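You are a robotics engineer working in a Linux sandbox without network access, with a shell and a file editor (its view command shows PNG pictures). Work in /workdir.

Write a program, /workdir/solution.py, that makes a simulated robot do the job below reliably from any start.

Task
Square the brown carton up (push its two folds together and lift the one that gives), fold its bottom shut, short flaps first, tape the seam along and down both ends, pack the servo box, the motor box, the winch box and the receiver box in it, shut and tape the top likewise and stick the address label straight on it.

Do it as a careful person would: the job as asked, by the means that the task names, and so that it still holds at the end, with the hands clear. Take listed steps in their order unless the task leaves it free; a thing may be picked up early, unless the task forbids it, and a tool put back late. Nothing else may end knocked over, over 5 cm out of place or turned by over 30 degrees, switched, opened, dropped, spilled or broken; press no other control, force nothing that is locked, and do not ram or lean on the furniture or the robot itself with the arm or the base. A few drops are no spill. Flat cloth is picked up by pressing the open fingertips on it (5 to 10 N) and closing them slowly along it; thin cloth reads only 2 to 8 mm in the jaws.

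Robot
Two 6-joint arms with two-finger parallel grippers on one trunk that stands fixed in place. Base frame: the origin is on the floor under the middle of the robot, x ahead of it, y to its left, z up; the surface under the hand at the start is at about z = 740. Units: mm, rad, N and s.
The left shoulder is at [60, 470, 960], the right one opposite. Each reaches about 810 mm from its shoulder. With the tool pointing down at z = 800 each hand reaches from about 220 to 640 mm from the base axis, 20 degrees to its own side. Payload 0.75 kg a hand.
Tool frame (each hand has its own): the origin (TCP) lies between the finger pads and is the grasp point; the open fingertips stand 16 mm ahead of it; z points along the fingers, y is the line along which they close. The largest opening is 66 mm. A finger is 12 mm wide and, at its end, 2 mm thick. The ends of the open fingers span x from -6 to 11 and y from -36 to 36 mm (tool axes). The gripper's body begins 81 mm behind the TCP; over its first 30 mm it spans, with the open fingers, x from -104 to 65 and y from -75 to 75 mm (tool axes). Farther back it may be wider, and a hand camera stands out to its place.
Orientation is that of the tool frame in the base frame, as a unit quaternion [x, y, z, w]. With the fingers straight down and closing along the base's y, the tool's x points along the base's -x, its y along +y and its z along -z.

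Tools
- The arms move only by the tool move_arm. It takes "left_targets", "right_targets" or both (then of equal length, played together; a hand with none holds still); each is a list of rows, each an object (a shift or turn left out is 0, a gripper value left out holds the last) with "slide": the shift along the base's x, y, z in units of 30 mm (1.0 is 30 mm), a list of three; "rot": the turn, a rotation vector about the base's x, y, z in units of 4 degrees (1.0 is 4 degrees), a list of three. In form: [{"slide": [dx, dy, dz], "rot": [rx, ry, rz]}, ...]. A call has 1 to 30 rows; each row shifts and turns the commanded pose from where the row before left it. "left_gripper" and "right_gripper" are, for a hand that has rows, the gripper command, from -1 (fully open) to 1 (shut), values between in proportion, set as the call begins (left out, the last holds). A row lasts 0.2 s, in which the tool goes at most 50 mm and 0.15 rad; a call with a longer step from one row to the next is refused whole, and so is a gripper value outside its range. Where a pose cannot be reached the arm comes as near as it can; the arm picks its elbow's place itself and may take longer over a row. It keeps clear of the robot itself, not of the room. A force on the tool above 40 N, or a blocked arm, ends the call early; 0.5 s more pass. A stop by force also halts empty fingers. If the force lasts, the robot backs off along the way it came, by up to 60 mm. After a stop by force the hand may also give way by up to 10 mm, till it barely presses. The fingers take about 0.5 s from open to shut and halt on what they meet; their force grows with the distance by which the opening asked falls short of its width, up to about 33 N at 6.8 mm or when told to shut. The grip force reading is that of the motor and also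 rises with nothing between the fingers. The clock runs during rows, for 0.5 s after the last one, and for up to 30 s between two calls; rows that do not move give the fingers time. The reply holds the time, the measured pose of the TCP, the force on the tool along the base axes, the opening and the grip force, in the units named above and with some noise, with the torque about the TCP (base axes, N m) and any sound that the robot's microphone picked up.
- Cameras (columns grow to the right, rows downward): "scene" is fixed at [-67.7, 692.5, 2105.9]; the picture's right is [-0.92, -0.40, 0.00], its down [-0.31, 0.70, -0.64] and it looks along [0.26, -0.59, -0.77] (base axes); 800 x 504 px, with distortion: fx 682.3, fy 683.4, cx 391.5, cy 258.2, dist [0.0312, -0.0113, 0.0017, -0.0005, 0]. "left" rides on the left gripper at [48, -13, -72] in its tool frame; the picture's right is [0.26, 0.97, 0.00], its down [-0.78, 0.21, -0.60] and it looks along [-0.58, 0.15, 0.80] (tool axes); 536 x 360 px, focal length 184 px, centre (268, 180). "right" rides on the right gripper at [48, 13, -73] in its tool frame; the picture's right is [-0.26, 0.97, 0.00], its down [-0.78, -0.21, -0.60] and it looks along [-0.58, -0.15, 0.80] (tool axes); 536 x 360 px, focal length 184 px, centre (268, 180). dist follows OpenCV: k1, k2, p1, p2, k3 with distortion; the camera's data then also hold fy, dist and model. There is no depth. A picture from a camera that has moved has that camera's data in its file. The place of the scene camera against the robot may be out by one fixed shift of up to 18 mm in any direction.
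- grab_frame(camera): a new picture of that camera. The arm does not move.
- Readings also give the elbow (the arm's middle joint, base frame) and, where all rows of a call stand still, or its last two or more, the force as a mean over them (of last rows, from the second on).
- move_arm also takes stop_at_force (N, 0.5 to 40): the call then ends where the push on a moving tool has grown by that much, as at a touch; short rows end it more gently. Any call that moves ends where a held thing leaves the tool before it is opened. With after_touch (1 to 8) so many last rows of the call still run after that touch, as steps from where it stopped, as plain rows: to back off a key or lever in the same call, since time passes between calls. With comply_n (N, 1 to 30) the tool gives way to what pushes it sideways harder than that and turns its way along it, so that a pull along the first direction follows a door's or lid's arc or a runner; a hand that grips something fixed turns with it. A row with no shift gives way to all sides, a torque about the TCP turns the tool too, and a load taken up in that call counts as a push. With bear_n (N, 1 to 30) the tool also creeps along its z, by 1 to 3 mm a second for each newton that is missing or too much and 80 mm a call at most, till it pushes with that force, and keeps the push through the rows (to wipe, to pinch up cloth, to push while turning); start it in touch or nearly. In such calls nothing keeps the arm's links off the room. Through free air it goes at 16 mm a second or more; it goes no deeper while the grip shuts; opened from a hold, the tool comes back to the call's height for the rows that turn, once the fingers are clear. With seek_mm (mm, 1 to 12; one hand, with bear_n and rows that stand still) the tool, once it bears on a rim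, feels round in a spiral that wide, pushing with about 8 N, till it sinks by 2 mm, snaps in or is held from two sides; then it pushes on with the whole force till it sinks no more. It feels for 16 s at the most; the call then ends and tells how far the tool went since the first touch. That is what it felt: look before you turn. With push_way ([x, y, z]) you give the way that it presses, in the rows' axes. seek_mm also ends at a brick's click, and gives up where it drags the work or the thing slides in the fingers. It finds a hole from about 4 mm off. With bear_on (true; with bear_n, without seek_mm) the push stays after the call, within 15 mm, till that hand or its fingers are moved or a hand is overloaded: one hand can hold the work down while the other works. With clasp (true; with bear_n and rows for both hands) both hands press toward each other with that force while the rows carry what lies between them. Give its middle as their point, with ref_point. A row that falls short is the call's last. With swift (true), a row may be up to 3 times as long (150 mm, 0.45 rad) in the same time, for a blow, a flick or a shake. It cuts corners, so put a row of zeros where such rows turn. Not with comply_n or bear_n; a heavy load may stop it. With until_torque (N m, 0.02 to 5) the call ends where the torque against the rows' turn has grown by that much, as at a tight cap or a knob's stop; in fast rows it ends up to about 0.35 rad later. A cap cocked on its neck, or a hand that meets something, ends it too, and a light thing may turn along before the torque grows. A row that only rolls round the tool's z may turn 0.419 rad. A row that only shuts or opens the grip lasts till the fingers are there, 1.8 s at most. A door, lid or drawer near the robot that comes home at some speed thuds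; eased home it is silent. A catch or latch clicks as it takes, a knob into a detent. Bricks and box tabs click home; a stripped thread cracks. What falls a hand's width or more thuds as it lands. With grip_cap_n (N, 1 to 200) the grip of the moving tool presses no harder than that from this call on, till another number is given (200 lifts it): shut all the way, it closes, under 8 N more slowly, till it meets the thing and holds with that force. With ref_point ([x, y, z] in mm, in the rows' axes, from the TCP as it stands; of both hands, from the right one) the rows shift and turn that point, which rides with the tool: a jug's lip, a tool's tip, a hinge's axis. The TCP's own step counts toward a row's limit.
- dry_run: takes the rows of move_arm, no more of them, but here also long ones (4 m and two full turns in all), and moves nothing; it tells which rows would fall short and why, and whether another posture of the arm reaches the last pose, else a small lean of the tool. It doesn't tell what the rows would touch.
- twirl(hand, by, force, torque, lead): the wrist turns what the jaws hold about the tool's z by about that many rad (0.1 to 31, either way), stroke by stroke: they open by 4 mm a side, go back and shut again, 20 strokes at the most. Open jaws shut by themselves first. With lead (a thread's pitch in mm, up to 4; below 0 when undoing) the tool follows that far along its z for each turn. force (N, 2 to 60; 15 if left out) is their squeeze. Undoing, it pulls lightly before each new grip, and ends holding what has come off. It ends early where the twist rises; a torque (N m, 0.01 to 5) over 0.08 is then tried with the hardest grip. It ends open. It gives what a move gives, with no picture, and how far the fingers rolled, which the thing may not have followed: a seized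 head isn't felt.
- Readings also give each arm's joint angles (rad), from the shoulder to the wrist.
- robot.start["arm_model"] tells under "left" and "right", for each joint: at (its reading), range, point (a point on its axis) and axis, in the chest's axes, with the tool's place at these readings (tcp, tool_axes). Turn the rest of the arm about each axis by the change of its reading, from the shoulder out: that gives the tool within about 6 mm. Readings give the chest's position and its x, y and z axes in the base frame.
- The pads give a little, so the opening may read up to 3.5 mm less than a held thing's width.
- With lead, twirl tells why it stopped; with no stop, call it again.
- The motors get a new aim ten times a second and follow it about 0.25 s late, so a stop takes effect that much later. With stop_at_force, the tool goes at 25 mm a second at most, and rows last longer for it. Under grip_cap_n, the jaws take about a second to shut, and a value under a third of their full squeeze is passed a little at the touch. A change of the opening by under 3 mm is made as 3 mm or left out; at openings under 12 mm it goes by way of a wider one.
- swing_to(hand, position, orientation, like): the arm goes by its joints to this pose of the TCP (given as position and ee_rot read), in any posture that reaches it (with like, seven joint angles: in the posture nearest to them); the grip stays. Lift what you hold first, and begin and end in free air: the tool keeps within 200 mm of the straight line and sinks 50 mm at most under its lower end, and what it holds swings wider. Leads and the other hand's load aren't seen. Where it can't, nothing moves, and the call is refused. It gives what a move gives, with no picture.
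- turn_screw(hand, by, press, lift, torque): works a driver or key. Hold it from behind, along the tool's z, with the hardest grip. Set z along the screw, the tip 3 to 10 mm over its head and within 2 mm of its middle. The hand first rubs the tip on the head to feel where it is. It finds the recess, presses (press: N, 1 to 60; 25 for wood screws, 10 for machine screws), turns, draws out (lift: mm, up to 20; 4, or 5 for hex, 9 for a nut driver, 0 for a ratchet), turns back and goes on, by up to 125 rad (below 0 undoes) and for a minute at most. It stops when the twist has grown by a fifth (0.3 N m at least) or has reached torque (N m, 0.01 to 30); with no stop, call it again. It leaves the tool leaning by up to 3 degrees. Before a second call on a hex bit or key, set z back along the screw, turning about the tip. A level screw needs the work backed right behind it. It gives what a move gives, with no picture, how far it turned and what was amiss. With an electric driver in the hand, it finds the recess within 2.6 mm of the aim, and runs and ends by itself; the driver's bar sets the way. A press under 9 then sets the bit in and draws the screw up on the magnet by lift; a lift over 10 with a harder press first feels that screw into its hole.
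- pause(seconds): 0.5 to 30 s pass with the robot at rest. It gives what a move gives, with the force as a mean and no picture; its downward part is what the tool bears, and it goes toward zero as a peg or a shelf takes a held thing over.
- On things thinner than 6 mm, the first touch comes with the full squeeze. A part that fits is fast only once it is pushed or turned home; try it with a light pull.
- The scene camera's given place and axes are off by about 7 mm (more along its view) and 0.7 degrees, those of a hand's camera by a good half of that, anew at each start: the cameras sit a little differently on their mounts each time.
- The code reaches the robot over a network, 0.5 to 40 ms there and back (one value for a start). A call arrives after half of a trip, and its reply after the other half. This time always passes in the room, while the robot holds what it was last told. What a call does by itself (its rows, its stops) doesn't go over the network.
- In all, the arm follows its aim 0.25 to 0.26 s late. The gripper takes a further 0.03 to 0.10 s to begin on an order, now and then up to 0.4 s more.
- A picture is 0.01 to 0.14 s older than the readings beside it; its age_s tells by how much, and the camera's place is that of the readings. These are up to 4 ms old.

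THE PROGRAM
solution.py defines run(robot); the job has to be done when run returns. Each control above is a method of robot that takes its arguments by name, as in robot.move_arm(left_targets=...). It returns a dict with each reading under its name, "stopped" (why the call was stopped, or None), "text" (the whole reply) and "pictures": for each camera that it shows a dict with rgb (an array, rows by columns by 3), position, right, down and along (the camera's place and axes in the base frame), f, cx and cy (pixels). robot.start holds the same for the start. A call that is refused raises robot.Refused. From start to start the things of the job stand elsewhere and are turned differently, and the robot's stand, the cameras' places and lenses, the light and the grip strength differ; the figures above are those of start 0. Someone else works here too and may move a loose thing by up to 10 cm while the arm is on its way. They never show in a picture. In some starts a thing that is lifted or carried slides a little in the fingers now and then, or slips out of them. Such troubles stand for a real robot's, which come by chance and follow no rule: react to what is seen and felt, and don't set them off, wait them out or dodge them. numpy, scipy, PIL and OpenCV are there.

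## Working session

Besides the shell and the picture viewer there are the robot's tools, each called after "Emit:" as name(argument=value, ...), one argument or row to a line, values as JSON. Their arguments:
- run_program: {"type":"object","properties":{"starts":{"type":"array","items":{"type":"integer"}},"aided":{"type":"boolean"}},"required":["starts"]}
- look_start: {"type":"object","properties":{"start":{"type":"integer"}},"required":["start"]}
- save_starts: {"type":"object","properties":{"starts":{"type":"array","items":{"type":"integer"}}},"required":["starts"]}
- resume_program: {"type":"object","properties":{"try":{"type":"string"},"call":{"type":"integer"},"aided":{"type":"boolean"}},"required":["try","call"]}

Start 0 reads:
time_s: 0.0
left_position: [352.9, 32.7, 1031.3]
left_ee_rot: [0.001, 1.0, 0.007, -0.003]
left_wrist_force: [-0.1, -1.3, 1.2]
left_ft_torque: [0.0, 0.01, -0.01]
left_gripper_width: 65.9
left_gripper_force: 0.1
left_joint angles: [0.981, 0.712, 0.0, 0.579, 0.0, 1.866, 0.977]
left_elbow: [193.8, 270.1, 1148.0]
right_position: [438.3, -390.9, 981.5]
right_ee_rot: [-0.002, 1.0, -0.002, -0.005]
right_wrist_force: [1.0, -0.2, -0.1]
right_ft_torque: [-0.02, -0.02, -0.01]
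right_gripper_width: 65.9
right_gripper_force: 0.1
right_joint angles: [0.206, 0.126, 0.0, 1.677, -0.002, 1.349, 0.202]
right_elbow: [155.1, -450.0, 1250.0]
chest position: [-0.1, 0.0, 960.1]
chest axes: [[1.0, 0.0, 0.0], [0.0, 1.0, 0.0], [0.0, 0.0, 1.0]]
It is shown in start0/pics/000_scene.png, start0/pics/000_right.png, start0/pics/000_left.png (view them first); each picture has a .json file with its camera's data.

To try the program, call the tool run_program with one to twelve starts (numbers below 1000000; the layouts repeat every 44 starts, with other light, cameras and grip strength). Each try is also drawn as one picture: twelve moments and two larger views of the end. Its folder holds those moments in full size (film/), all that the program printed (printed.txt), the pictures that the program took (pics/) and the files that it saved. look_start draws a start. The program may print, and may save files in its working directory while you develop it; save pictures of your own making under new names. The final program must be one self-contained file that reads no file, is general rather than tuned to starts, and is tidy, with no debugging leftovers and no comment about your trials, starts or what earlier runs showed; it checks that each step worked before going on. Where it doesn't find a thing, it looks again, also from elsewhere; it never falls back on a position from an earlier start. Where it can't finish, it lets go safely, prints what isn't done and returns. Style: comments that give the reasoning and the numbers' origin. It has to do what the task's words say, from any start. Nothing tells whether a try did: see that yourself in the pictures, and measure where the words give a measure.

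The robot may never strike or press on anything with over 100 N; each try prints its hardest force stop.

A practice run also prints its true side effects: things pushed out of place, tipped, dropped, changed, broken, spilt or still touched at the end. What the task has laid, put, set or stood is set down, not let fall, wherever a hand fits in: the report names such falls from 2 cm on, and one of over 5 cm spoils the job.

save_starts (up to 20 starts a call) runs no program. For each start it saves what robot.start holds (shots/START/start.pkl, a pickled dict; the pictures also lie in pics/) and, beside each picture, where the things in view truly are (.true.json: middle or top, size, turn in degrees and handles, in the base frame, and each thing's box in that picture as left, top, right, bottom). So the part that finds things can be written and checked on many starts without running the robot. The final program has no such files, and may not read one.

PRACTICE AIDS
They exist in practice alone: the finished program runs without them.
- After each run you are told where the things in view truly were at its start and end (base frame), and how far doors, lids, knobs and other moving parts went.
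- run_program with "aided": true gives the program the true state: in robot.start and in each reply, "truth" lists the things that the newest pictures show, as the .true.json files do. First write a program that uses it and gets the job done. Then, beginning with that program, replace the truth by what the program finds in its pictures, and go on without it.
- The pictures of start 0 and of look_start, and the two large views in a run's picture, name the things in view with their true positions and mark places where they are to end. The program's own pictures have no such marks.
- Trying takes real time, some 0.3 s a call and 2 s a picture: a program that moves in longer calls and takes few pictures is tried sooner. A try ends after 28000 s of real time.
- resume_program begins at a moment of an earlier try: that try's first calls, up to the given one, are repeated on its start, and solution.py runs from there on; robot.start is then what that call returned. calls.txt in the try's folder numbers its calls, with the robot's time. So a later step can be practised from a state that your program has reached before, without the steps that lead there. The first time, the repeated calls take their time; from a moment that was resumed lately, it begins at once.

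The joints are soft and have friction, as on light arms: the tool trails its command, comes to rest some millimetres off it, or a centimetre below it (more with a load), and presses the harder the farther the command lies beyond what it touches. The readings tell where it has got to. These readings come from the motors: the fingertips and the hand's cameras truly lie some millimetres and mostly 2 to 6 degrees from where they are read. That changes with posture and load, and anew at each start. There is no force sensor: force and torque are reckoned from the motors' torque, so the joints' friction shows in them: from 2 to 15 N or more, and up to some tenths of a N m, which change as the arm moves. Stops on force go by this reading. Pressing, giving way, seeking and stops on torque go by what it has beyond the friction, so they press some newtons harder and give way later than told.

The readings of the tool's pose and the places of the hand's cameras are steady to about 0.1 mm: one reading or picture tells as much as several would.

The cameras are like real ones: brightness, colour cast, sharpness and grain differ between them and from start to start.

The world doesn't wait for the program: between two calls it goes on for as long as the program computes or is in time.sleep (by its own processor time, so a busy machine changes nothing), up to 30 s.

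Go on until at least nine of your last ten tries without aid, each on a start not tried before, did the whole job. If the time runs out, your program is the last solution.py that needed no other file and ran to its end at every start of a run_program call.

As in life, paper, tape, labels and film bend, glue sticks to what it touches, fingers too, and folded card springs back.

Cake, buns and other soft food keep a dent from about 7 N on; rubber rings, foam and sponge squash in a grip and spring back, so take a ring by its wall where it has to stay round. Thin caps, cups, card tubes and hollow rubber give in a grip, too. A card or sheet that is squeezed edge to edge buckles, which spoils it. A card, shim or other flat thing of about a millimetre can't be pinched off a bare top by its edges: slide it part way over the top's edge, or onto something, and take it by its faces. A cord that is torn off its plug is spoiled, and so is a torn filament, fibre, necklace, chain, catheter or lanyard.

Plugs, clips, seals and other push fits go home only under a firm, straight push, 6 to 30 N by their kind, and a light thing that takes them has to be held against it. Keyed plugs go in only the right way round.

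```bash
cd /workdir; ls -laR . | head -50; nproc; free -g; python3 -V
```

```text
.:
total 16
drwxr-xr-x  4 agent agent 4096 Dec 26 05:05 .
drwxr-xr-x 22 root  root  4096 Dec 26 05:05 ..
drwxr-xr-x  2 agent agent 4096 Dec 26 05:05 pics
drwxr-xr-x  3 agent agent 4096 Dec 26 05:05 start0

./pics:
total 8
drwxr-xr-x 2 agent agent 4096 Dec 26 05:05 .
drwxr-xr-x 4 agent agent 4096 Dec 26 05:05 ..

./start0:
total 12
drwxr-xr-x 3 agent agent 4096 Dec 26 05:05 .
drwxr-xr-x 4 agent agent 4096 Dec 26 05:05 ..
drwxr-xr-x 2 agent agent 4096 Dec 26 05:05 pics

./start0/pics:
total 1068
drwxr-xr-x 2 agent agent   4096 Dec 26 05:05 .
drwxr-xr-x 3 agent agent   4096 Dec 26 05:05 ..
-rw-r--r-- 1 agent agent    194 Jan  1  1970 000_left.json
-rw-r--r-- 1 agent agent 289166 Jan  1  1970 000_left.png
-rw-r--r-- 1 agent agent    198 Jan  1  1970 000_right.json
-rw-r--r-- 1 agent agent 270684 Jan  1  1970 000_right.png
-rw-r--r-- 1 agent agent    275 Jan  1  1970 000_scene.json
-rw-r--r-- 1 agent agent 507659 Jan  1  1970 000_scene.png
2
               total        used        free      shared  buff/cache   available
Mem:               3           0           3           0           0           3
Swap:              0           0           0
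Python 3.13.15
```

View /workdir/start0/pics/000_scene.png

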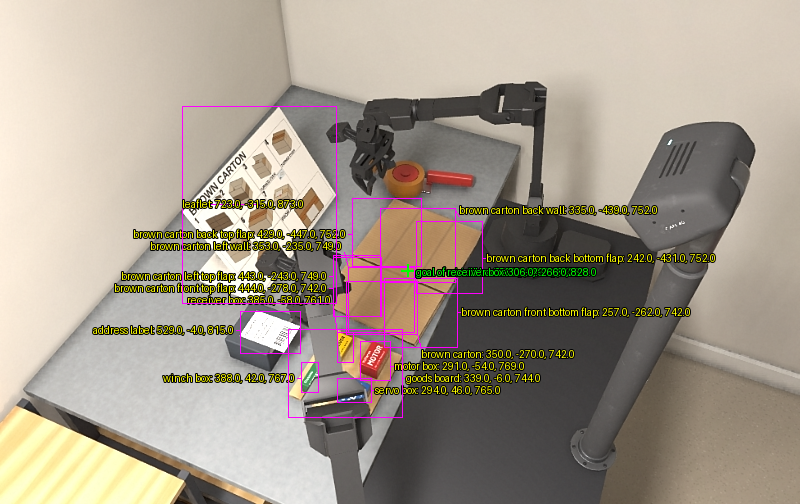

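View /workdir/start0/pics/000_right.png

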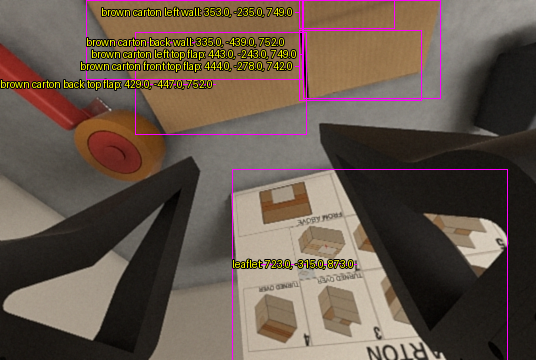

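View /workdir/start0/pics/000_left.png

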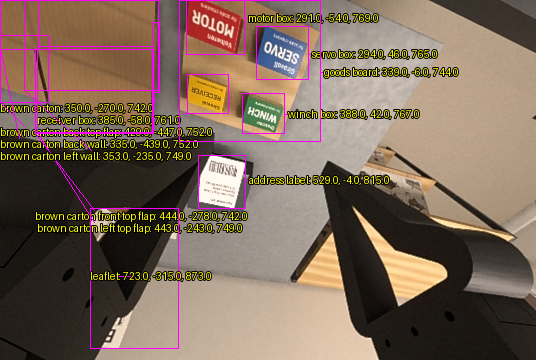

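Emit:
save_starts(
  starts=[0,1,2,3,4,5,6,7,8,9,10,11,12,13,14,15,16,17,18,19],
)

```text
shots/0: start.pkl, pics/000_scene.true.json, pics/000_right.true.json, pics/000_left.true.json
shots/1: start.pkl, pics/000_scene.true.json, pics/000_right.true.json, pics/000_left.true.json
shots/2: start.pkl, pics/000_scene.true.json, pics/000_right.true.json, pics/000_left.true.json
shots/3: start.pkl, pics/000_scene.true.json, pics/000_right.true.json, pics/000_left.true.json
shots/4: start.pkl, pics/000_scene.true.json, pics/000_right.true.json, pics/000_left.true.json
shots/5: start.pkl, pics/000_scene.true.json, pics/000_right.true.json, pics/000_left.true.json
shots/6: start.pkl, pics/000_scene.true.json, pics/000_right.true.json, pics/000_left.true.json
shots/7: start.pkl, pics/000_scene.true.json, pics/000_right.true.json, pics/000_left.true.json
shots/8: start.pkl, pics/000_scene.true.json, pics/000_right.true.json, pics/000_left.true.json
shots/9: start.pkl, pics/000_scene.true.json, pics/000_right.true.json, pics/000_left.true.json
shots/10: start.pkl, pics/000_scene.true.json, pics/000_right.true.json, pics/000_left.true.json
shots/11: start.pkl, pics/000_scene.true.json, pics/000_right.true.json, pics/000_left.true.json
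shots/12: start.pkl, pics/000_scene.true.json, pics/000_right.true.json, pics/000_left.true.json
shots/13: start.pkl, pics/000_scene.true.json, pics/000_right.true.json, pics/000_left.true.json
shots/14: start.pkl, pics/000_scene.true.json, pics/000_right.true.json, pics/000_left.true.json
shots/15: start.pkl, pics/000_scene.true.json, pics/000_right.true.json, pics/000_left.true.json
shots/16: start.pkl, pics/000_scene.true.json, pics/000_right.true.json, pics/000_left.true.json
shots/17: start.pkl, pics/000_scene.true.json, pics/000_right.true.json, pics/000_left.true.json
shots/18: start.pkl, pics/000_scene.true.json, pics/000_right.true.json, pics/000_left.true.json
shots/19: start.pkl, pics/000_scene.true.json, pics/000_right.true.json, pics/000_left.true.json
```

```bash
cd /workdir; cat start0/pics/*.json; pip list 2>/dev/null
```

```text
{"position": [305.3, 19.5, 1104.5], "right": [-0.2538, 0.9671, 0.0162], "down": [0.7808, 0.1949, 0.5936], "along": [0.571, 0.1633, -0.8046], "f": 183.7, "cx": 268.0, "cy": 180.0, "age_s": 0.019}{"position": [390.3, -378.5, 1053.8], "right": [0.2532, 0.9674, -0.0046], "down": [0.7821, -0.2019, 0.5896], "along": [0.5695, -0.1529, -0.8077], "f": 183.7, "cx": 268.0, "cy": 180.0, "age_s": 0.03}{"position": [-67.7, 692.5, 2105.9], "right": [-0.9158, -0.4015, 0.0], "down": [-0.3075, 0.7014, -0.6431], "along": [0.2582, -0.589, -0.7658], "f": 682.3, "cx": 391.5, "cy": 258.2, "fy": 683.4, "dist": [0.0312, -0.0113, 0.0017, -0.0005, 0], "model": "radial", "age_s": 0.042}
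```

```bash
cd /workdir; ls shots/0 shots/0/pics; cat shots/0/pics/000_scene.true.json | python3 -m json.tool | tr -d ' \n' | sed 's/},{/}\n{/g'; echo; python3 -c "
import pickle
d=pickle.load(open('shots/0/start.pkl','rb'))
for k,v in d.items():
    if k=='pictures':
        for c,p in v.items(): print(c,{a:(b if a!='rgb' else b.shape) for a,b in p.items()})
    else: print(k,v)
"; python3 -c "
import numpy,scipy,cv2,PIL;print(numpy.__version__,scipy.__version__,cv2.__version__,PIL.__version__)
import matplotlib"
```

```text
shots/0:
pics
start.pkl

shots/0/pics:
000_left.json
000_left.png
000_left.true.json
000_right.json
000_right.png
000_right.true.json
000_scene.json
000_scene.png
000_scene.true.json
{"time_s":0.0,"things":[{"name":"browncarton","centre":[350.0,-270.0,742.0],"size":[240.0,101.0,4.0],"yaw":-95.0,"tilt":0,"foot_top_z":[740.0,743.0],"box":[346,281,417,334]}
{"name":"servobox","centre":[294.0,46.0,765.0],"size":[66.0,48.0,32.0],"yaw":-92.0,"tilt":0,"foot_top_z":[749.0,781.0],"box":[337,378,371,402]}
{"name":"browncartoninside","top":[306.0,-266.0,828.0],"size":[228.0,158.0],"yaw":-95.0}
{"name":"motorbox","centre":[291.0,-54.0,769.0],"size":[68.0,44.0,40.0],"yaw":-92.0,"tilt":0,"foot_top_z":[749.0,789.0],"box":[360,341,390,380]}
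{"name":"winchbox","centre":[388.0,42.0,767.0],"size":[64.0,46.0,36.0],"yaw":-92.0,"tilt":0,"foot_top_z":[749.0,785.0],"box":[301,362,318,392]}
{"name":"receiverbox","centre":[385.0,-58.0,761.0],"size":[60.0,44.0,24.0],"yaw":-92.0,"tilt":0,"foot_top_z":[749.0,773.0],"box":[337,332,353,362]}
{"name":"addresslabel","centre":[529.0,-4.0,815.0],"size":[76.0,114.0,0.0],"yaw":-90.0,"tilt":0,"foot_top_z":[814.0,816.0],"box":[240,311,300,353]}
{"name":"browncartonbacktopflap","centre":[429.0,-447.0,752.0],"handles":[[463.0,-450.0,752.0]],"moves":"turns","axis":[0.09,1.0,0.0],"pivot":[386.0,-444.0,752.0],"now":0.0,"shut_open":[90.0,0.0],"box":[352,198,421,266]}
{"name":"browncartonbackwall","centre":[335.0,-439.0,752.0],"moves":"turns","axis":[-1.0,0.09,0.0],"pivot":[325.0,-559.0,750.0],"now":178.0,"shut_open":[90.0,0.0],"box":[380,208,455,282]}
{"name":"browncartonfronttopflap","centre":[444.0,-278.0,742.0],"handles":[[478.0,-281.0,742.0]],"moves":"turns","axis":[-0.09,-1.0,0.0],"pivot":[401.0,-274.0,742.0],"now":0.0,"shut_open":[90.0,0.0],"box":[333,255,380,316]}
{"name":"browncartonlefttopflap","centre":[443.0,-243.0,749.0],"handles":[[478.0,-246.0,749.0]],"moves":"turns","axis":[0.09,1.0,-0.03],"pivot":[400.0,-239.0,749.0],"now":0.0,"shut_open":[90.0,0.0],"box":[333,257,381,316]}
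{"name":"browncartonleftwall","centre":[353.0,-235.0,749.0],"moves":"turns","axis":[-1.0,0.09,0.0],"pivot":[346.0,-320.0,750.0],"now":2.0,"shut_open":[90.0,0.0],"box":[348,267,414,332]}
{"name":"goodsboard","centre":[339.0,-6.0,744.0],"size":[200.0,190.0,9.0],"yaw":-92.0,"tilt":0,"foot_top_z":[740.0,749.0],"box":[288,329,402,417]}
{"name":"browncartonbackbottomflap","centre":[242.0,-431.0,752.0],"handles":[[204.0,-467.0,752.0]],"moves":"turns","axis":[-0.09,-1.0,0.0],"pivot":[285.0,-435.0,752.0],"now":0.0,"shut_open":[90.0,0.0],"box":[416,221,482,293]}
{"name":"browncartonfrontbottomflap","centre":[257.0,-262.0,742.0],"handles":[[226.0,-220.0,742.0]],"moves":"turns","axis":[0.09,1.0,0.0],"pivot":[300.0,-266.0,742.0],"now":0.0,"shut_open":[90.0,0.0],"box":[384,278,457,347]}
{"name":"leaflet","centre":[723.0,-315.0,873.0],"size":[420.0,193.0,265.0],"yaw":-91.0,"tilt":0,"foot_top_z":[740.0,1005.0],"box":[182,106,336,303]}]}
stopped None
text time_s: 0.0
left_position: [352.9, 32.7, 1031.3]
left_ee_rot: [0.001, 1.0, 0.007, -0.003]
left_wrist_force: [-0.1, -1.3, 1.2]
left_ft_torque: [0.0, 0.01, -0.01]
left_gripper_width: 65.9
left_gripper_force: 0.1
left_joint angles: [0.981, 0.712, 0.0, 0.579, 0.0, 1.866, 0.977]
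left_elbow: [193.8, 270.1, 1148.0]
right_position: [438.3, -390.9, 981.5]
right_ee_rot: [-0.002, 1.0, -0.002, -0.005]
right_wrist_force: [1.0, -0.2, -0.1]
right_ft_torque: [-0.02, -0.02, -0.01]
right_gripper_width: 65.9
right_gripper_force: 0.1
right_joint angles: [0.206, 0.126, 0.0, 1.677, -0.002, 1.349, 0.202]
right_elbow: [155.1, -450.0, 1250.0]
chest position: [-0.1, 0.0, 960.1]
chest axes: [[1.0, 0.0, 0.0], [0.0, 1.0, 0.0], [0.0, 0.0, 1.0]]
time_s 0.0
left_position [352.9, 32.7, 1031.3]
left_ee_rot [0.001, 1.0, 0.007, -0.003]
left_wrist_force [-0.1, -1.3, 1.2]
left_ft_torque [0.0, 0.01, -0.01]
left_gripper_width 65.9
left_gripper_force 0.1
left_joint angles [0.981, 0.712, 0.0, 0.579, 0.0, 1.866, 0.977]
left_elbow [193.8, 270.1, 1148.0]
right_position [438.3, -390.9, 981.5]
right_ee_rot [-0.002, 1.0, -0.002, -0.005]
right_wrist_force [1.0, -0.2, -0.1]
right_ft_torque [-0.02, -0.02, -0.01]
right_gripper_width 65.9
right_gripper_force 0.1
right_joint angles [0.206, 0.126, 0.0, 1.677, -0.002, 1.349, 0.202]
right_elbow [155.1, -450.0, 1250.0]
chest position [-0.1, 0.0, 960.1]
chest axes [[1.0, 0.0, 0.0], [0.0, 1.0, 0.0], [0.0, 0.0, 1.0]]
scene {'position': array([ -67.7,  692.5, 2105.9]), 'right': array([-0.9158, -0.4015,  0.    ]), 'down': array([-0.3075,  0.7014, -0.6431]), 'along': array([ 0.2582, -0.589 , -0.7658]), 'f': 682.3, 'cx': 391.5, 'cy': 258.2, 'fy': 683.4, 'dist': array([ 0.0312, -0.0113,  0.0017, -0.0005,  0.    ]), 'model': 'radial', 'age_s': 0.042, 'rgb': (504, 800, 3)}
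right {'position': array([ 390.3, -378.5, 1053.8]), 'right': array([ 0.2532,  0.9674, -0.0046]), 'down': array([ 0.7821, -0.2019,  0.5896]), 'along': array([ 0.5695, -0.1529, -0.8077]), 'f': 183.7, 'cx': 268.0, 'cy': 180.0, 'age_s': 0.03, 'rgb': (360, 536, 3)}
left {'position': array([ 305.3,   19.5, 1104.5]), 'right': array([-0.2538,  0.9671,  0.0162]), 'down': array([0.7808, 0.1949, 0.5936]), 'along': array([ 0.571 ,  0.1633, -0.8046]), 'f': 183.7, 'cx': 268.0, 'cy': 180.0, 'age_s': 0.019, 'rgb': (360, 536, 3)}
arm_model {'left': {'at': [0.98122, 0.71192, 0.0, 0.5798, -0.00052, 1.86558, 0.97791], 'range': [[-3.05433, 3.05433], [-1.81514, 1.22173], [0.0, 0.0], [0.03491, 3.10669], [-3.05433, 3.05433], [-1.8326, 2.19911], [-3.05433, 3.05433]], 'point': [[60.0, 470.0, -48.0], [60.0, 470.0, 0.0], [60.0, 470.0, 0.0], [194.0, 269.6, 188.2], [300.9, 109.8, 243.4], [354.4, 29.9, 270.9], [353.5, 31.3, 166.2]], 'axis': [[0.0, 0.0, -1.0], [0.8312, 0.556, 0.0], [0.0, 0.0, 0.0], [0.8312, 0.556, 0.0], [-0.5345, 0.799, -0.2755], [0.8311, 0.5561, 0.0005], [0.0083, -0.0132, 0.9999]], 'slides': [False, False, False, False, False, False, False], 'tcp': [352.8, 32.6, 71.2], 'tool_axes': [[-1.0, 0.0023, 0.0075], [0.0024, 0.9999, 0.0132], [-0.0075, 0.0132, -0.9999]]}, 'right': {'at': [0.20665, 0.12566, 0.0, 1.67761, -0.00157, 1.34896, 0.20333], 'range': [[-3.05433, 3.05433], [-1.81514, 1.22173], [0.0, 0.0], [0.03491, 3.10669], [-3.05433, 3.05433], [-1.8326, 2.19911], [-3.05433, 3.05433]], 'point': [[60.0, -470.0, -48.1], [60.0, -470.0, 0.0], [60.0, -470.0, 0.0], [154.6, -450.2, 290.2], [345.1, -410.2, 244.1], [440.3, -390.3, 221.1], [439.3, -390.6, 116.3]], 'axis': [[0.0, 0.0, 1.0], [-0.2052, 0.9787, 0.0], [0.0, 0.0, 0.0], [-0.2052, 0.9787, 0.0], [0.9524, 0.1997, -0.2304], [-0.2055, 0.9786,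 -0.0015], [-0.0102, -0.0036, -0.9999]], 'slides': [False, False, False, False, False, False, False], 'tcp': [438.4, -391.0, 21.3], 'tool_axes': [[-1.0, -0.0029, 0.0094], [-0.0029, 1.0, -0.0036], [-0.0094, -0.0036, -0.9999]]}}
2.3.5 1.16.1 4.12.0 12.3.0Traceback (most recent call last):
  File "<string>", line 3, in <module>
    import matplotlib
ModuleNotFoundError: No module named 'matplotlib'
```

```bash
cd /workdir; mkdir -p v; python3 -c "
from PIL import Image
im=Image.open('shots/0/pics/000_scene.png');print(im.size)
im.crop((170,90,530,430)).resize((1440,1360),Image.LANCZOS).save('v/a.png')
ims=[Image.open(f'shots/{i}/pics/000_scene.png').crop((130,40,630,480)) for i in range(1,7)]
W=Image.new('RGB',(1500,880))
for i,m in enumerate(ims): W.paste(m,((i%3)*500,(i//3)*440))
W.save('v/b.png')
"
```

```text
(800, 504)
```

View /workdir/v/a.png

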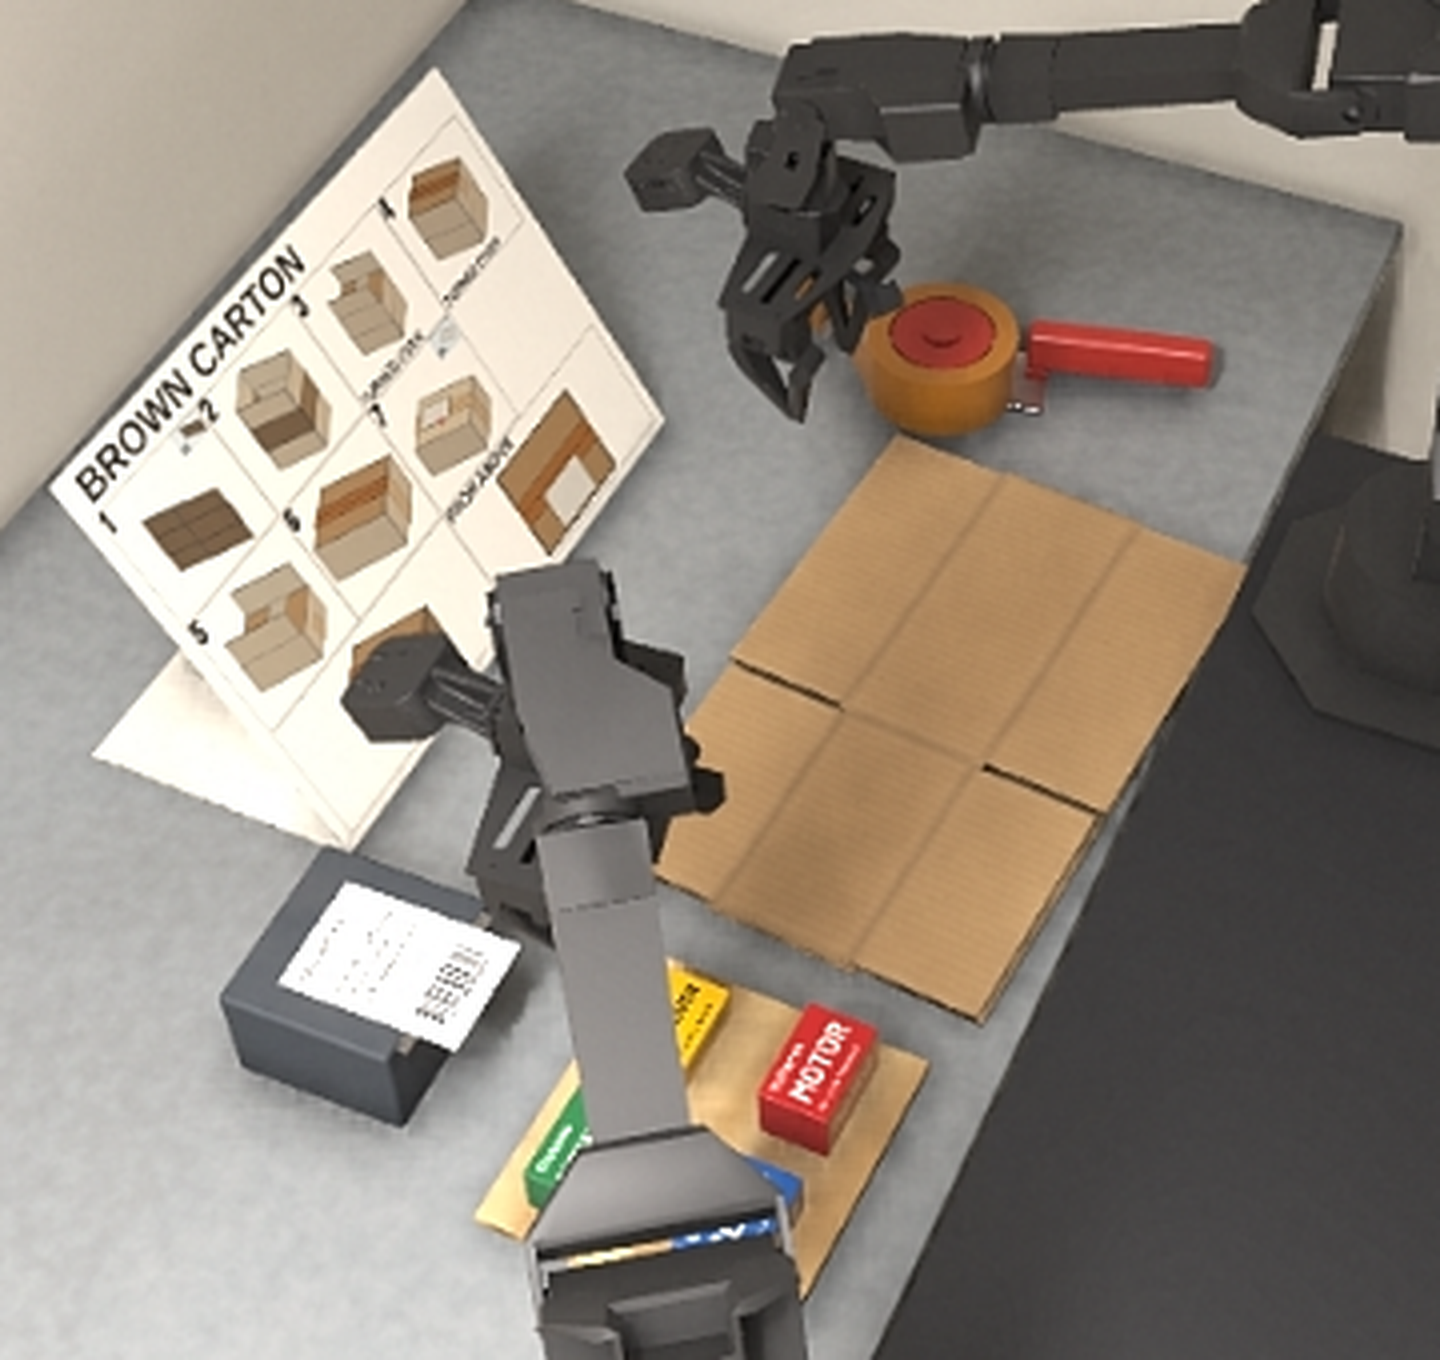

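View /workdir/v/b.png

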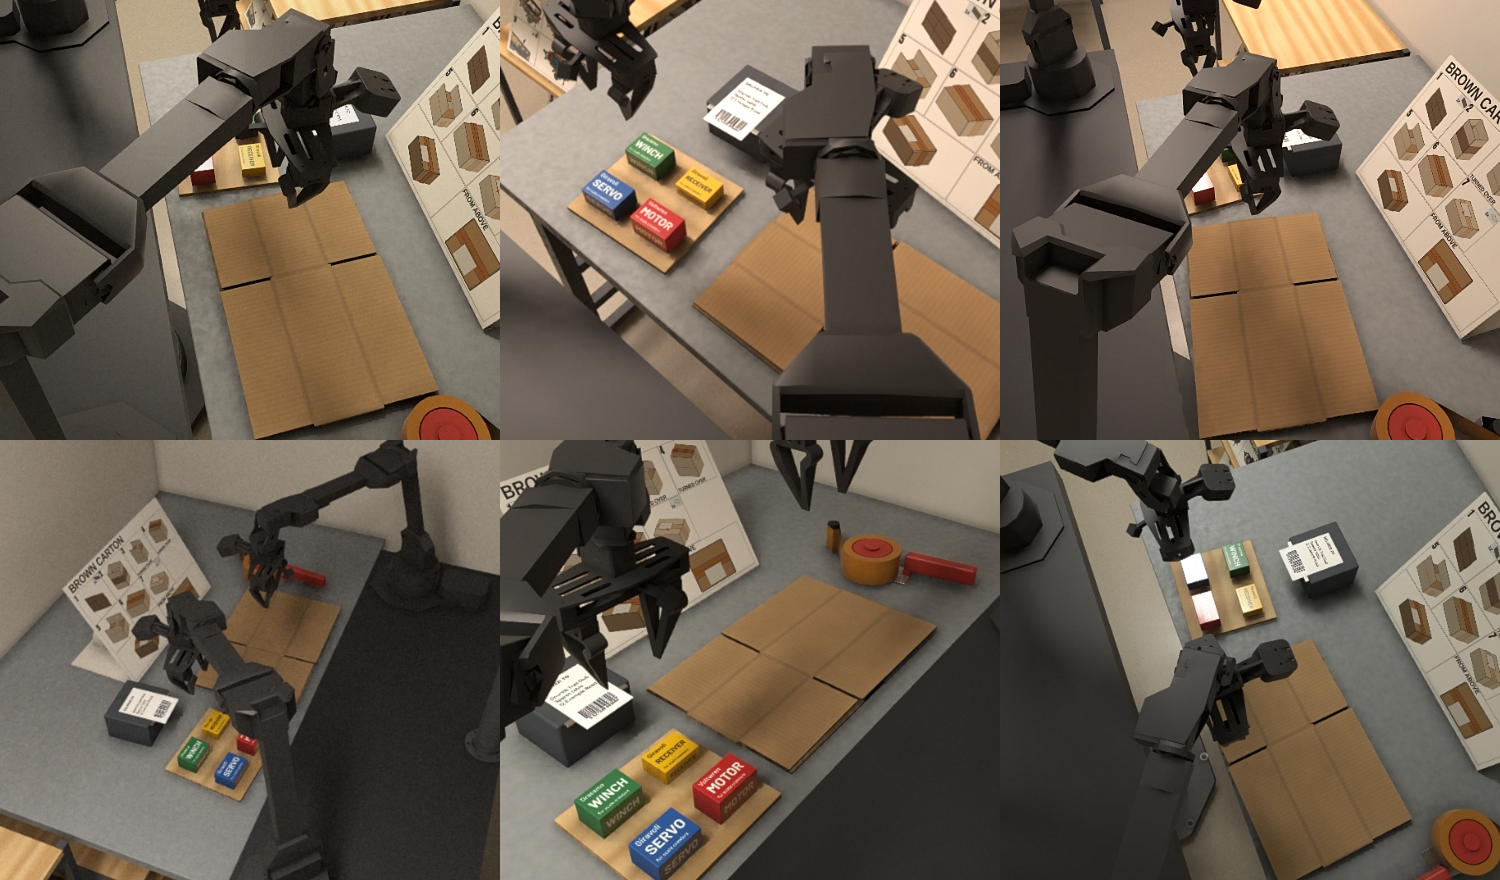

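```bash
cd /workdir; cat > tab.py <<'E'
import json,pickle,glob,sys
names=set()
for i in range(20):
    T={}
    for c in ['scene','left','right']:
        for t in json.load(open(f'shots/{i}/pics/000_{c}.true.json'))['things']:
            T[t['name']]=t
    names|=set(T)
    d=pickle.load(open(f'shots/{i}/start.pkl','rb'))
    s=f'{i} '
    for n in ['brown carton','goods board','address label','leaflet']+[k for k in T if 'tape' in k]:
        if n in T: s+=f"| {n[:6]} {T[n].get('centre')} {T[n].get('yaw')} "
    print(s, T['brown carton']['size'] if 'brown carton' in T else '')
    print('    ',d['left_position'],d['right_position'],d['chest position'],d['arm_model']['left']['point'][1],d['arm_model']['right']['point'][1],d['pictures']['scene']['position'],d['pictures']['scene']['f'],d['pictures']['scene']['rgb'].shape,d['pictures']['left']['f'],d['pictures']['left']['rgb'].shape)
print(names)
E
python3 tab.py
```

```text
0 | brown  [350.0, -270.0, 742.0] -95.0 | goods  [339.0, -6.0, 744.0] -92.0 | addres [529.0, -4.0, 815.0] -90.0 | leafle [723.0, -315.0, 873.0] -91.0  [240.0, 101.0, 4.0]
     [352.9, 32.7, 1031.3] [438.3, -390.9, 981.5] [-0.1, 0.0, 960.1] [60.0, 470.0, 0.0] [60.0, -470.0, 0.0] [ -67.7  692.5 2105.9] 682.3 (504, 800, 3) 183.7 (360, 536, 3)
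1 | brown  [395.0, -148.0, 742.0] -90.0 | goods  [331.0, 104.0, 744.0] -96.0 | addres [519.0, 82.0, 815.0] -90.0  [240.0, 101.0, 4.0]
     [336.7, 109.2, 1021.0] [360.3, -213.4, 1031.8] [0.1, 0.0, 960.0] [60.0, 470.0, 0.0] [60.0, -470.0, 0.0] [ 222.2 -625.1 1565.9] 565.4 (504, 800, 3) 183.7 (360, 536, 3)
2 | brown  [435.0, -172.0, 742.0] -88.0 | goods  [390.0, 113.0, 744.0] -85.0 | addres [576.0, 95.0, 815.0] -86.0  [240.0, 101.0, 4.0]
     [341.5, 93.1, 1019.1] [354.8, -221.6, 1029.9] [0.0, -0.1, 959.9] [60.0, 470.0, 0.0] [60.0, -470.0, 0.0] [  16.  -422.2 1597.9] 682.3 (504, 800, 3) 183.7 (360, 536, 3)
3 | brown  [362.0, -75.0, 742.0] -97.0 | goods  [335.0, 198.0, 744.0] -85.0 | addres [520.0, 198.0, 815.0] -91.0  [240.0, 101.0, 4.0]
     [316.3, 160.3, 1038.8] [341.0, -93.3, 979.5] [-0.1, 0.1, 960.0] [60.0, 470.0, 0.0] [60.0, -470.0, 0.0] [ 204.3 -593.6 1516.3] 502.0 (504, 800, 3) 183.7 (360, 536, 3)
4 | brown  [363.0, -127.0, 742.0] -89.0 | goods  [334.0, 156.0, 744.0] -95.0 | addres [523.0, 144.0, 815.0] -87.0  [240.0, 101.0, 4.0]
     [382.8, 168.4, 982.5] [332.0, -122.2, 996.1] [0.0, 0.1, 960.2] [60.0, 470.0, 0.0] [60.0, -470.0, 0.0] [-101.9  998.3 1985.1] 682.3 (504, 800, 3) 183.7 (360, 536, 3)
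5 | brown  [395.0, -198.0, 742.0] -90.0 | goods  [340.0, 57.0, 744.0] -90.0 | addres [519.0, 32.0, 815.0] -90.0  [240.0, 101.0, 4.0]
     [345.9, 74.3, 983.8] [301.6, -186.2, 1084.7] [-0.1, 0.1, 959.9] [60.0, 470.0, 0.0] [60.0, -470.0, 0.0] [ -88.4  372.9 1370.9] 649.9 (504, 800, 3) 183.7 (360, 536, 3)
6 | brown  [437.0, -89.0, 742.0] -86.0 | goods  [427.0, 214.0, 744.0] -94.0 | addres [619.0, 182.0, 815.0] -90.0  [240.0, 101.0, 4.0]
     [360.3, 212.5, 996.8] [341.0, -94.5, 994.8] [0.1, -0.0, 960.0] [60.0, 470.0, 0.0] [60.0, -470.0, 0.0] [ 350.4 -270.  1714.8] 487.5 (504, 800, 3) 183.7 (360, 536, 3)
7 | brown  [442.0, -161.0, 742.0] -93.0 | goods  [431.0, 106.0, 744.0] -91.0 | addres [630.0, 86.0, 815.0] -91.0  [240.0, 101.0, 4.0]
     [334.8, 115.1, 1018.2] [354.5, -221.7, 986.4] [-0.1, -0.0, 959.8] [60.0, 470.0, 0.0] [60.0, -470.0, 0.0] [ 169.9  -29.4 1674.4] 486.2 (504, 800, 3) 183.7 (360, 536, 3)
8 | brown  [459.0, -171.0, 742.0] -95.0 | goods  [426.0, 116.0, 744.0] -87.0 | addres [619.0, 82.0, 815.0] -90.0  [240.0, 101.0, 4.0]
     [337.8, 106.0, 1024.5] [323.6, -144.1, 1032.3] [0.0, 0.0, 959.9] [60.0, 470.0, 0.0] [60.0, -470.0, 0.0] [ 235.1 -582.9 1595.6] 565.2 (504, 800, 3) 183.7 (360, 536, 3)
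9 | goods  [390.0, 107.0, 744.0] -90.0 | addres [569.0, 82.0, 815.0] -90.0  
     [343.7, 84.4, 992.0] [269.0, -109.0, 1077.1] [-0.1, -0.0, 960.1] [60.0, 470.0, 0.0] [60.0, -470.0, 0.0] [  73.  -671.6 1453. ] 682.3 (504, 800, 3) 183.7 (360, 536, 3)
10 | brown  [374.0, -205.0, 742.0] -96.0 | goods  [339.0, 61.0, 744.0] -93.0 | addres [528.0, 45.0, 815.0] -97.0  [240.0, 101.0, 4.0]
     [288.7, 31.5, 1046.4] [359.4, -213.9, 991.6] [-0.0, -0.1, 960.1] [60.0, 470.0, 0.0] [60.0, -470.0, 0.0] [-386.1  776.3 1982. ] 682.3 (504, 800, 3) 183.7 (360, 536, 3)
11 | brown  [462.0, -116.0, 742.0] -85.0 | goods  [433.0, 166.0, 744.0] -87.0 | addres [630.0, 165.0, 815.0] -97.0  [240.0, 101.0, 4.0]
     [321.0, 724.3, 1051.4] [328.8, -130.6, 992.2] [-0.1, 0.0, 959.9] [60.0, 470.0, 0.0] [60.0, -470.0, 0.0] [ 209.3 1103.6 1884.1] 682.3 (504, 800, 3) 183.7 (360, 536, 3)
12 | brown  [417.0, -164.0, 742.0] -89.0 | goods  [383.0, 110.0, 744.0] -87.0 | addres [569.0, 82.0, 815.0] -90.0  [240.0, 101.0, 4.0]
     [333.6, 120.4, 1052.1] [323.1, -144.8, 1005.0] [0.2, 0.1, 960.2] [60.0, 470.0, 0.0] [60.0, -470.0, 0.0] [-107.4  326.9 1383.2] 656.9 (504, 800, 3) 183.7 (360, 536, 3)
13 | brown  [481.0, -128.0, 742.0] -86.0 | goods  [437.0, 153.0, 744.0] -81.0 | addres [619.0, 132.0, 815.0] -90.0  [240.0, 101.0, 4.0]
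     [383.1, 167.6, 975.2] [315.4, -161.3, 1082.2] [-0.2, 0.1, 960.1] [60.0, 470.0, 0.0] [60.0, -470.0, 0.0] [ 146.2 -593.5 1500. ] 611.0 (504, 800, 3) 183.7 (360, 536, 3)
14 | brown  [419.0, -85.0, 742.0] -81.0 | goods  [373.0, 211.0, 744.0] -90.0 | addres [572.0, 185.0, 815.0] -91.0  [240.0, 101.0, 4.0]
     [414.5, 289.2, 1001.3] [341.9, -89.6, 991.8] [0.0, 0.1, 959.8] [60.0, 470.0, 0.0] [60.0, -470.0, 0.0] [  -4.2  442.  1477.6] 682.3 (504, 800, 3) 183.7 (360, 536, 3)
15 | brown  [408.0, -183.0, 742.0] -98.0 | goods  [374.0, 108.0, 744.0] -88.0 | addres [574.0, 102.0, 815.0] -85.0  [240.0, 101.0, 4.0]
     [335.1, 115.2, 993.9] [316.1, -159.4, 1042.5] [-0.1, 0.0, 960.0] [60.0, 470.0, 0.0] [60.0, -470.0, 0.0] [  41.8  282.  1545.9] 568.2 (504, 800, 3) 183.7 (360, 536, 3)
16 | brown  [395.0, -48.0, 742.0] -90.0 | goods  [329.0, 197.0, 744.0] -94.0 | addres [519.0, 182.0, 815.0] -90.0  [240.0, 101.0, 4.0]
     [356.8, 218.6, 1041.1] [276.8, -84.7, 1060.7] [0.1, -0.0, 959.8] [60.0, 470.0, 0.0] [60.0, -470.0, 0.0] [-329.1  508.3 1808.7] 682.3 (504, 800, 3) 183.7 (360, 536, 3)
17 | brown  [465.0, -215.0, 742.0] -79.0 | goods  [434.0, 59.0, 744.0] -93.0 | addres [619.0, 32.0, 815.0] -90.0  [240.0, 101.0, 4.0]
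     [344.6, 82.7, 1010.7] [391.6, -305.4, 1005.0] [-0.1, 0.1, 959.9] [60.0, 470.0, 0.0] [60.0, -470.0, 0.0] [-112.9  295.6 1392.9] 682.3 (504, 800, 3) 183.7 (360, 536, 3)
18 | brown  [495.0, -148.0, 742.0] -90.0 | addres [619.0, 82.0, 815.0] -90.0 | red ta [515.0, -553.0, 769.0] 10.0  [240.0, 101.0, 4.0]
     [274.0, 94.8, 1070.7] [430.1, -275.0, 978.8] [-0.2, -0.2, 960.1] [60.0, 470.0, 0.0] [60.0, -470.0, 0.0] [ 158.1  478.9 1411.7] 612.2 (504, 800, 3) 183.7 (360, 536, 3)
19 | brown  [448.0, -236.0, 742.0] -89.0 | addres [619.0, 32.0, 815.0] -90.0 | red ta [529.0, -590.0, 769.0] 10.0  [240.0, 101.0, 4.0]
     [288.6, 32.3, 1070.1] [463.3, -380.9, 1032.3] [-0.1, -0.1, 959.9] [60.0, 470.0, 0.0] [60.0, -470.0, 0.0] [-500.8  500.6 2006.1] 682.3 (504, 800, 3) 183.7 (360, 536, 3)
{'goods board', 'brown carton front bottom flap', 'red tape gun', 'brown carton left top flap', 'brown carton right wall', 'servo box', 'brown carton left wall', 'motor box', 'address label', 'receiver box', 'leaflet', 'brown carton front top flap', 'brown carton right bottom flap', 'brown carton back wall', 'brown carton back top flap', 'winch box', 'brown carton inside', 'label feeder', 'brown carton', 'brown carton left bottom flap', 'brown carton back bottom flap'}
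```

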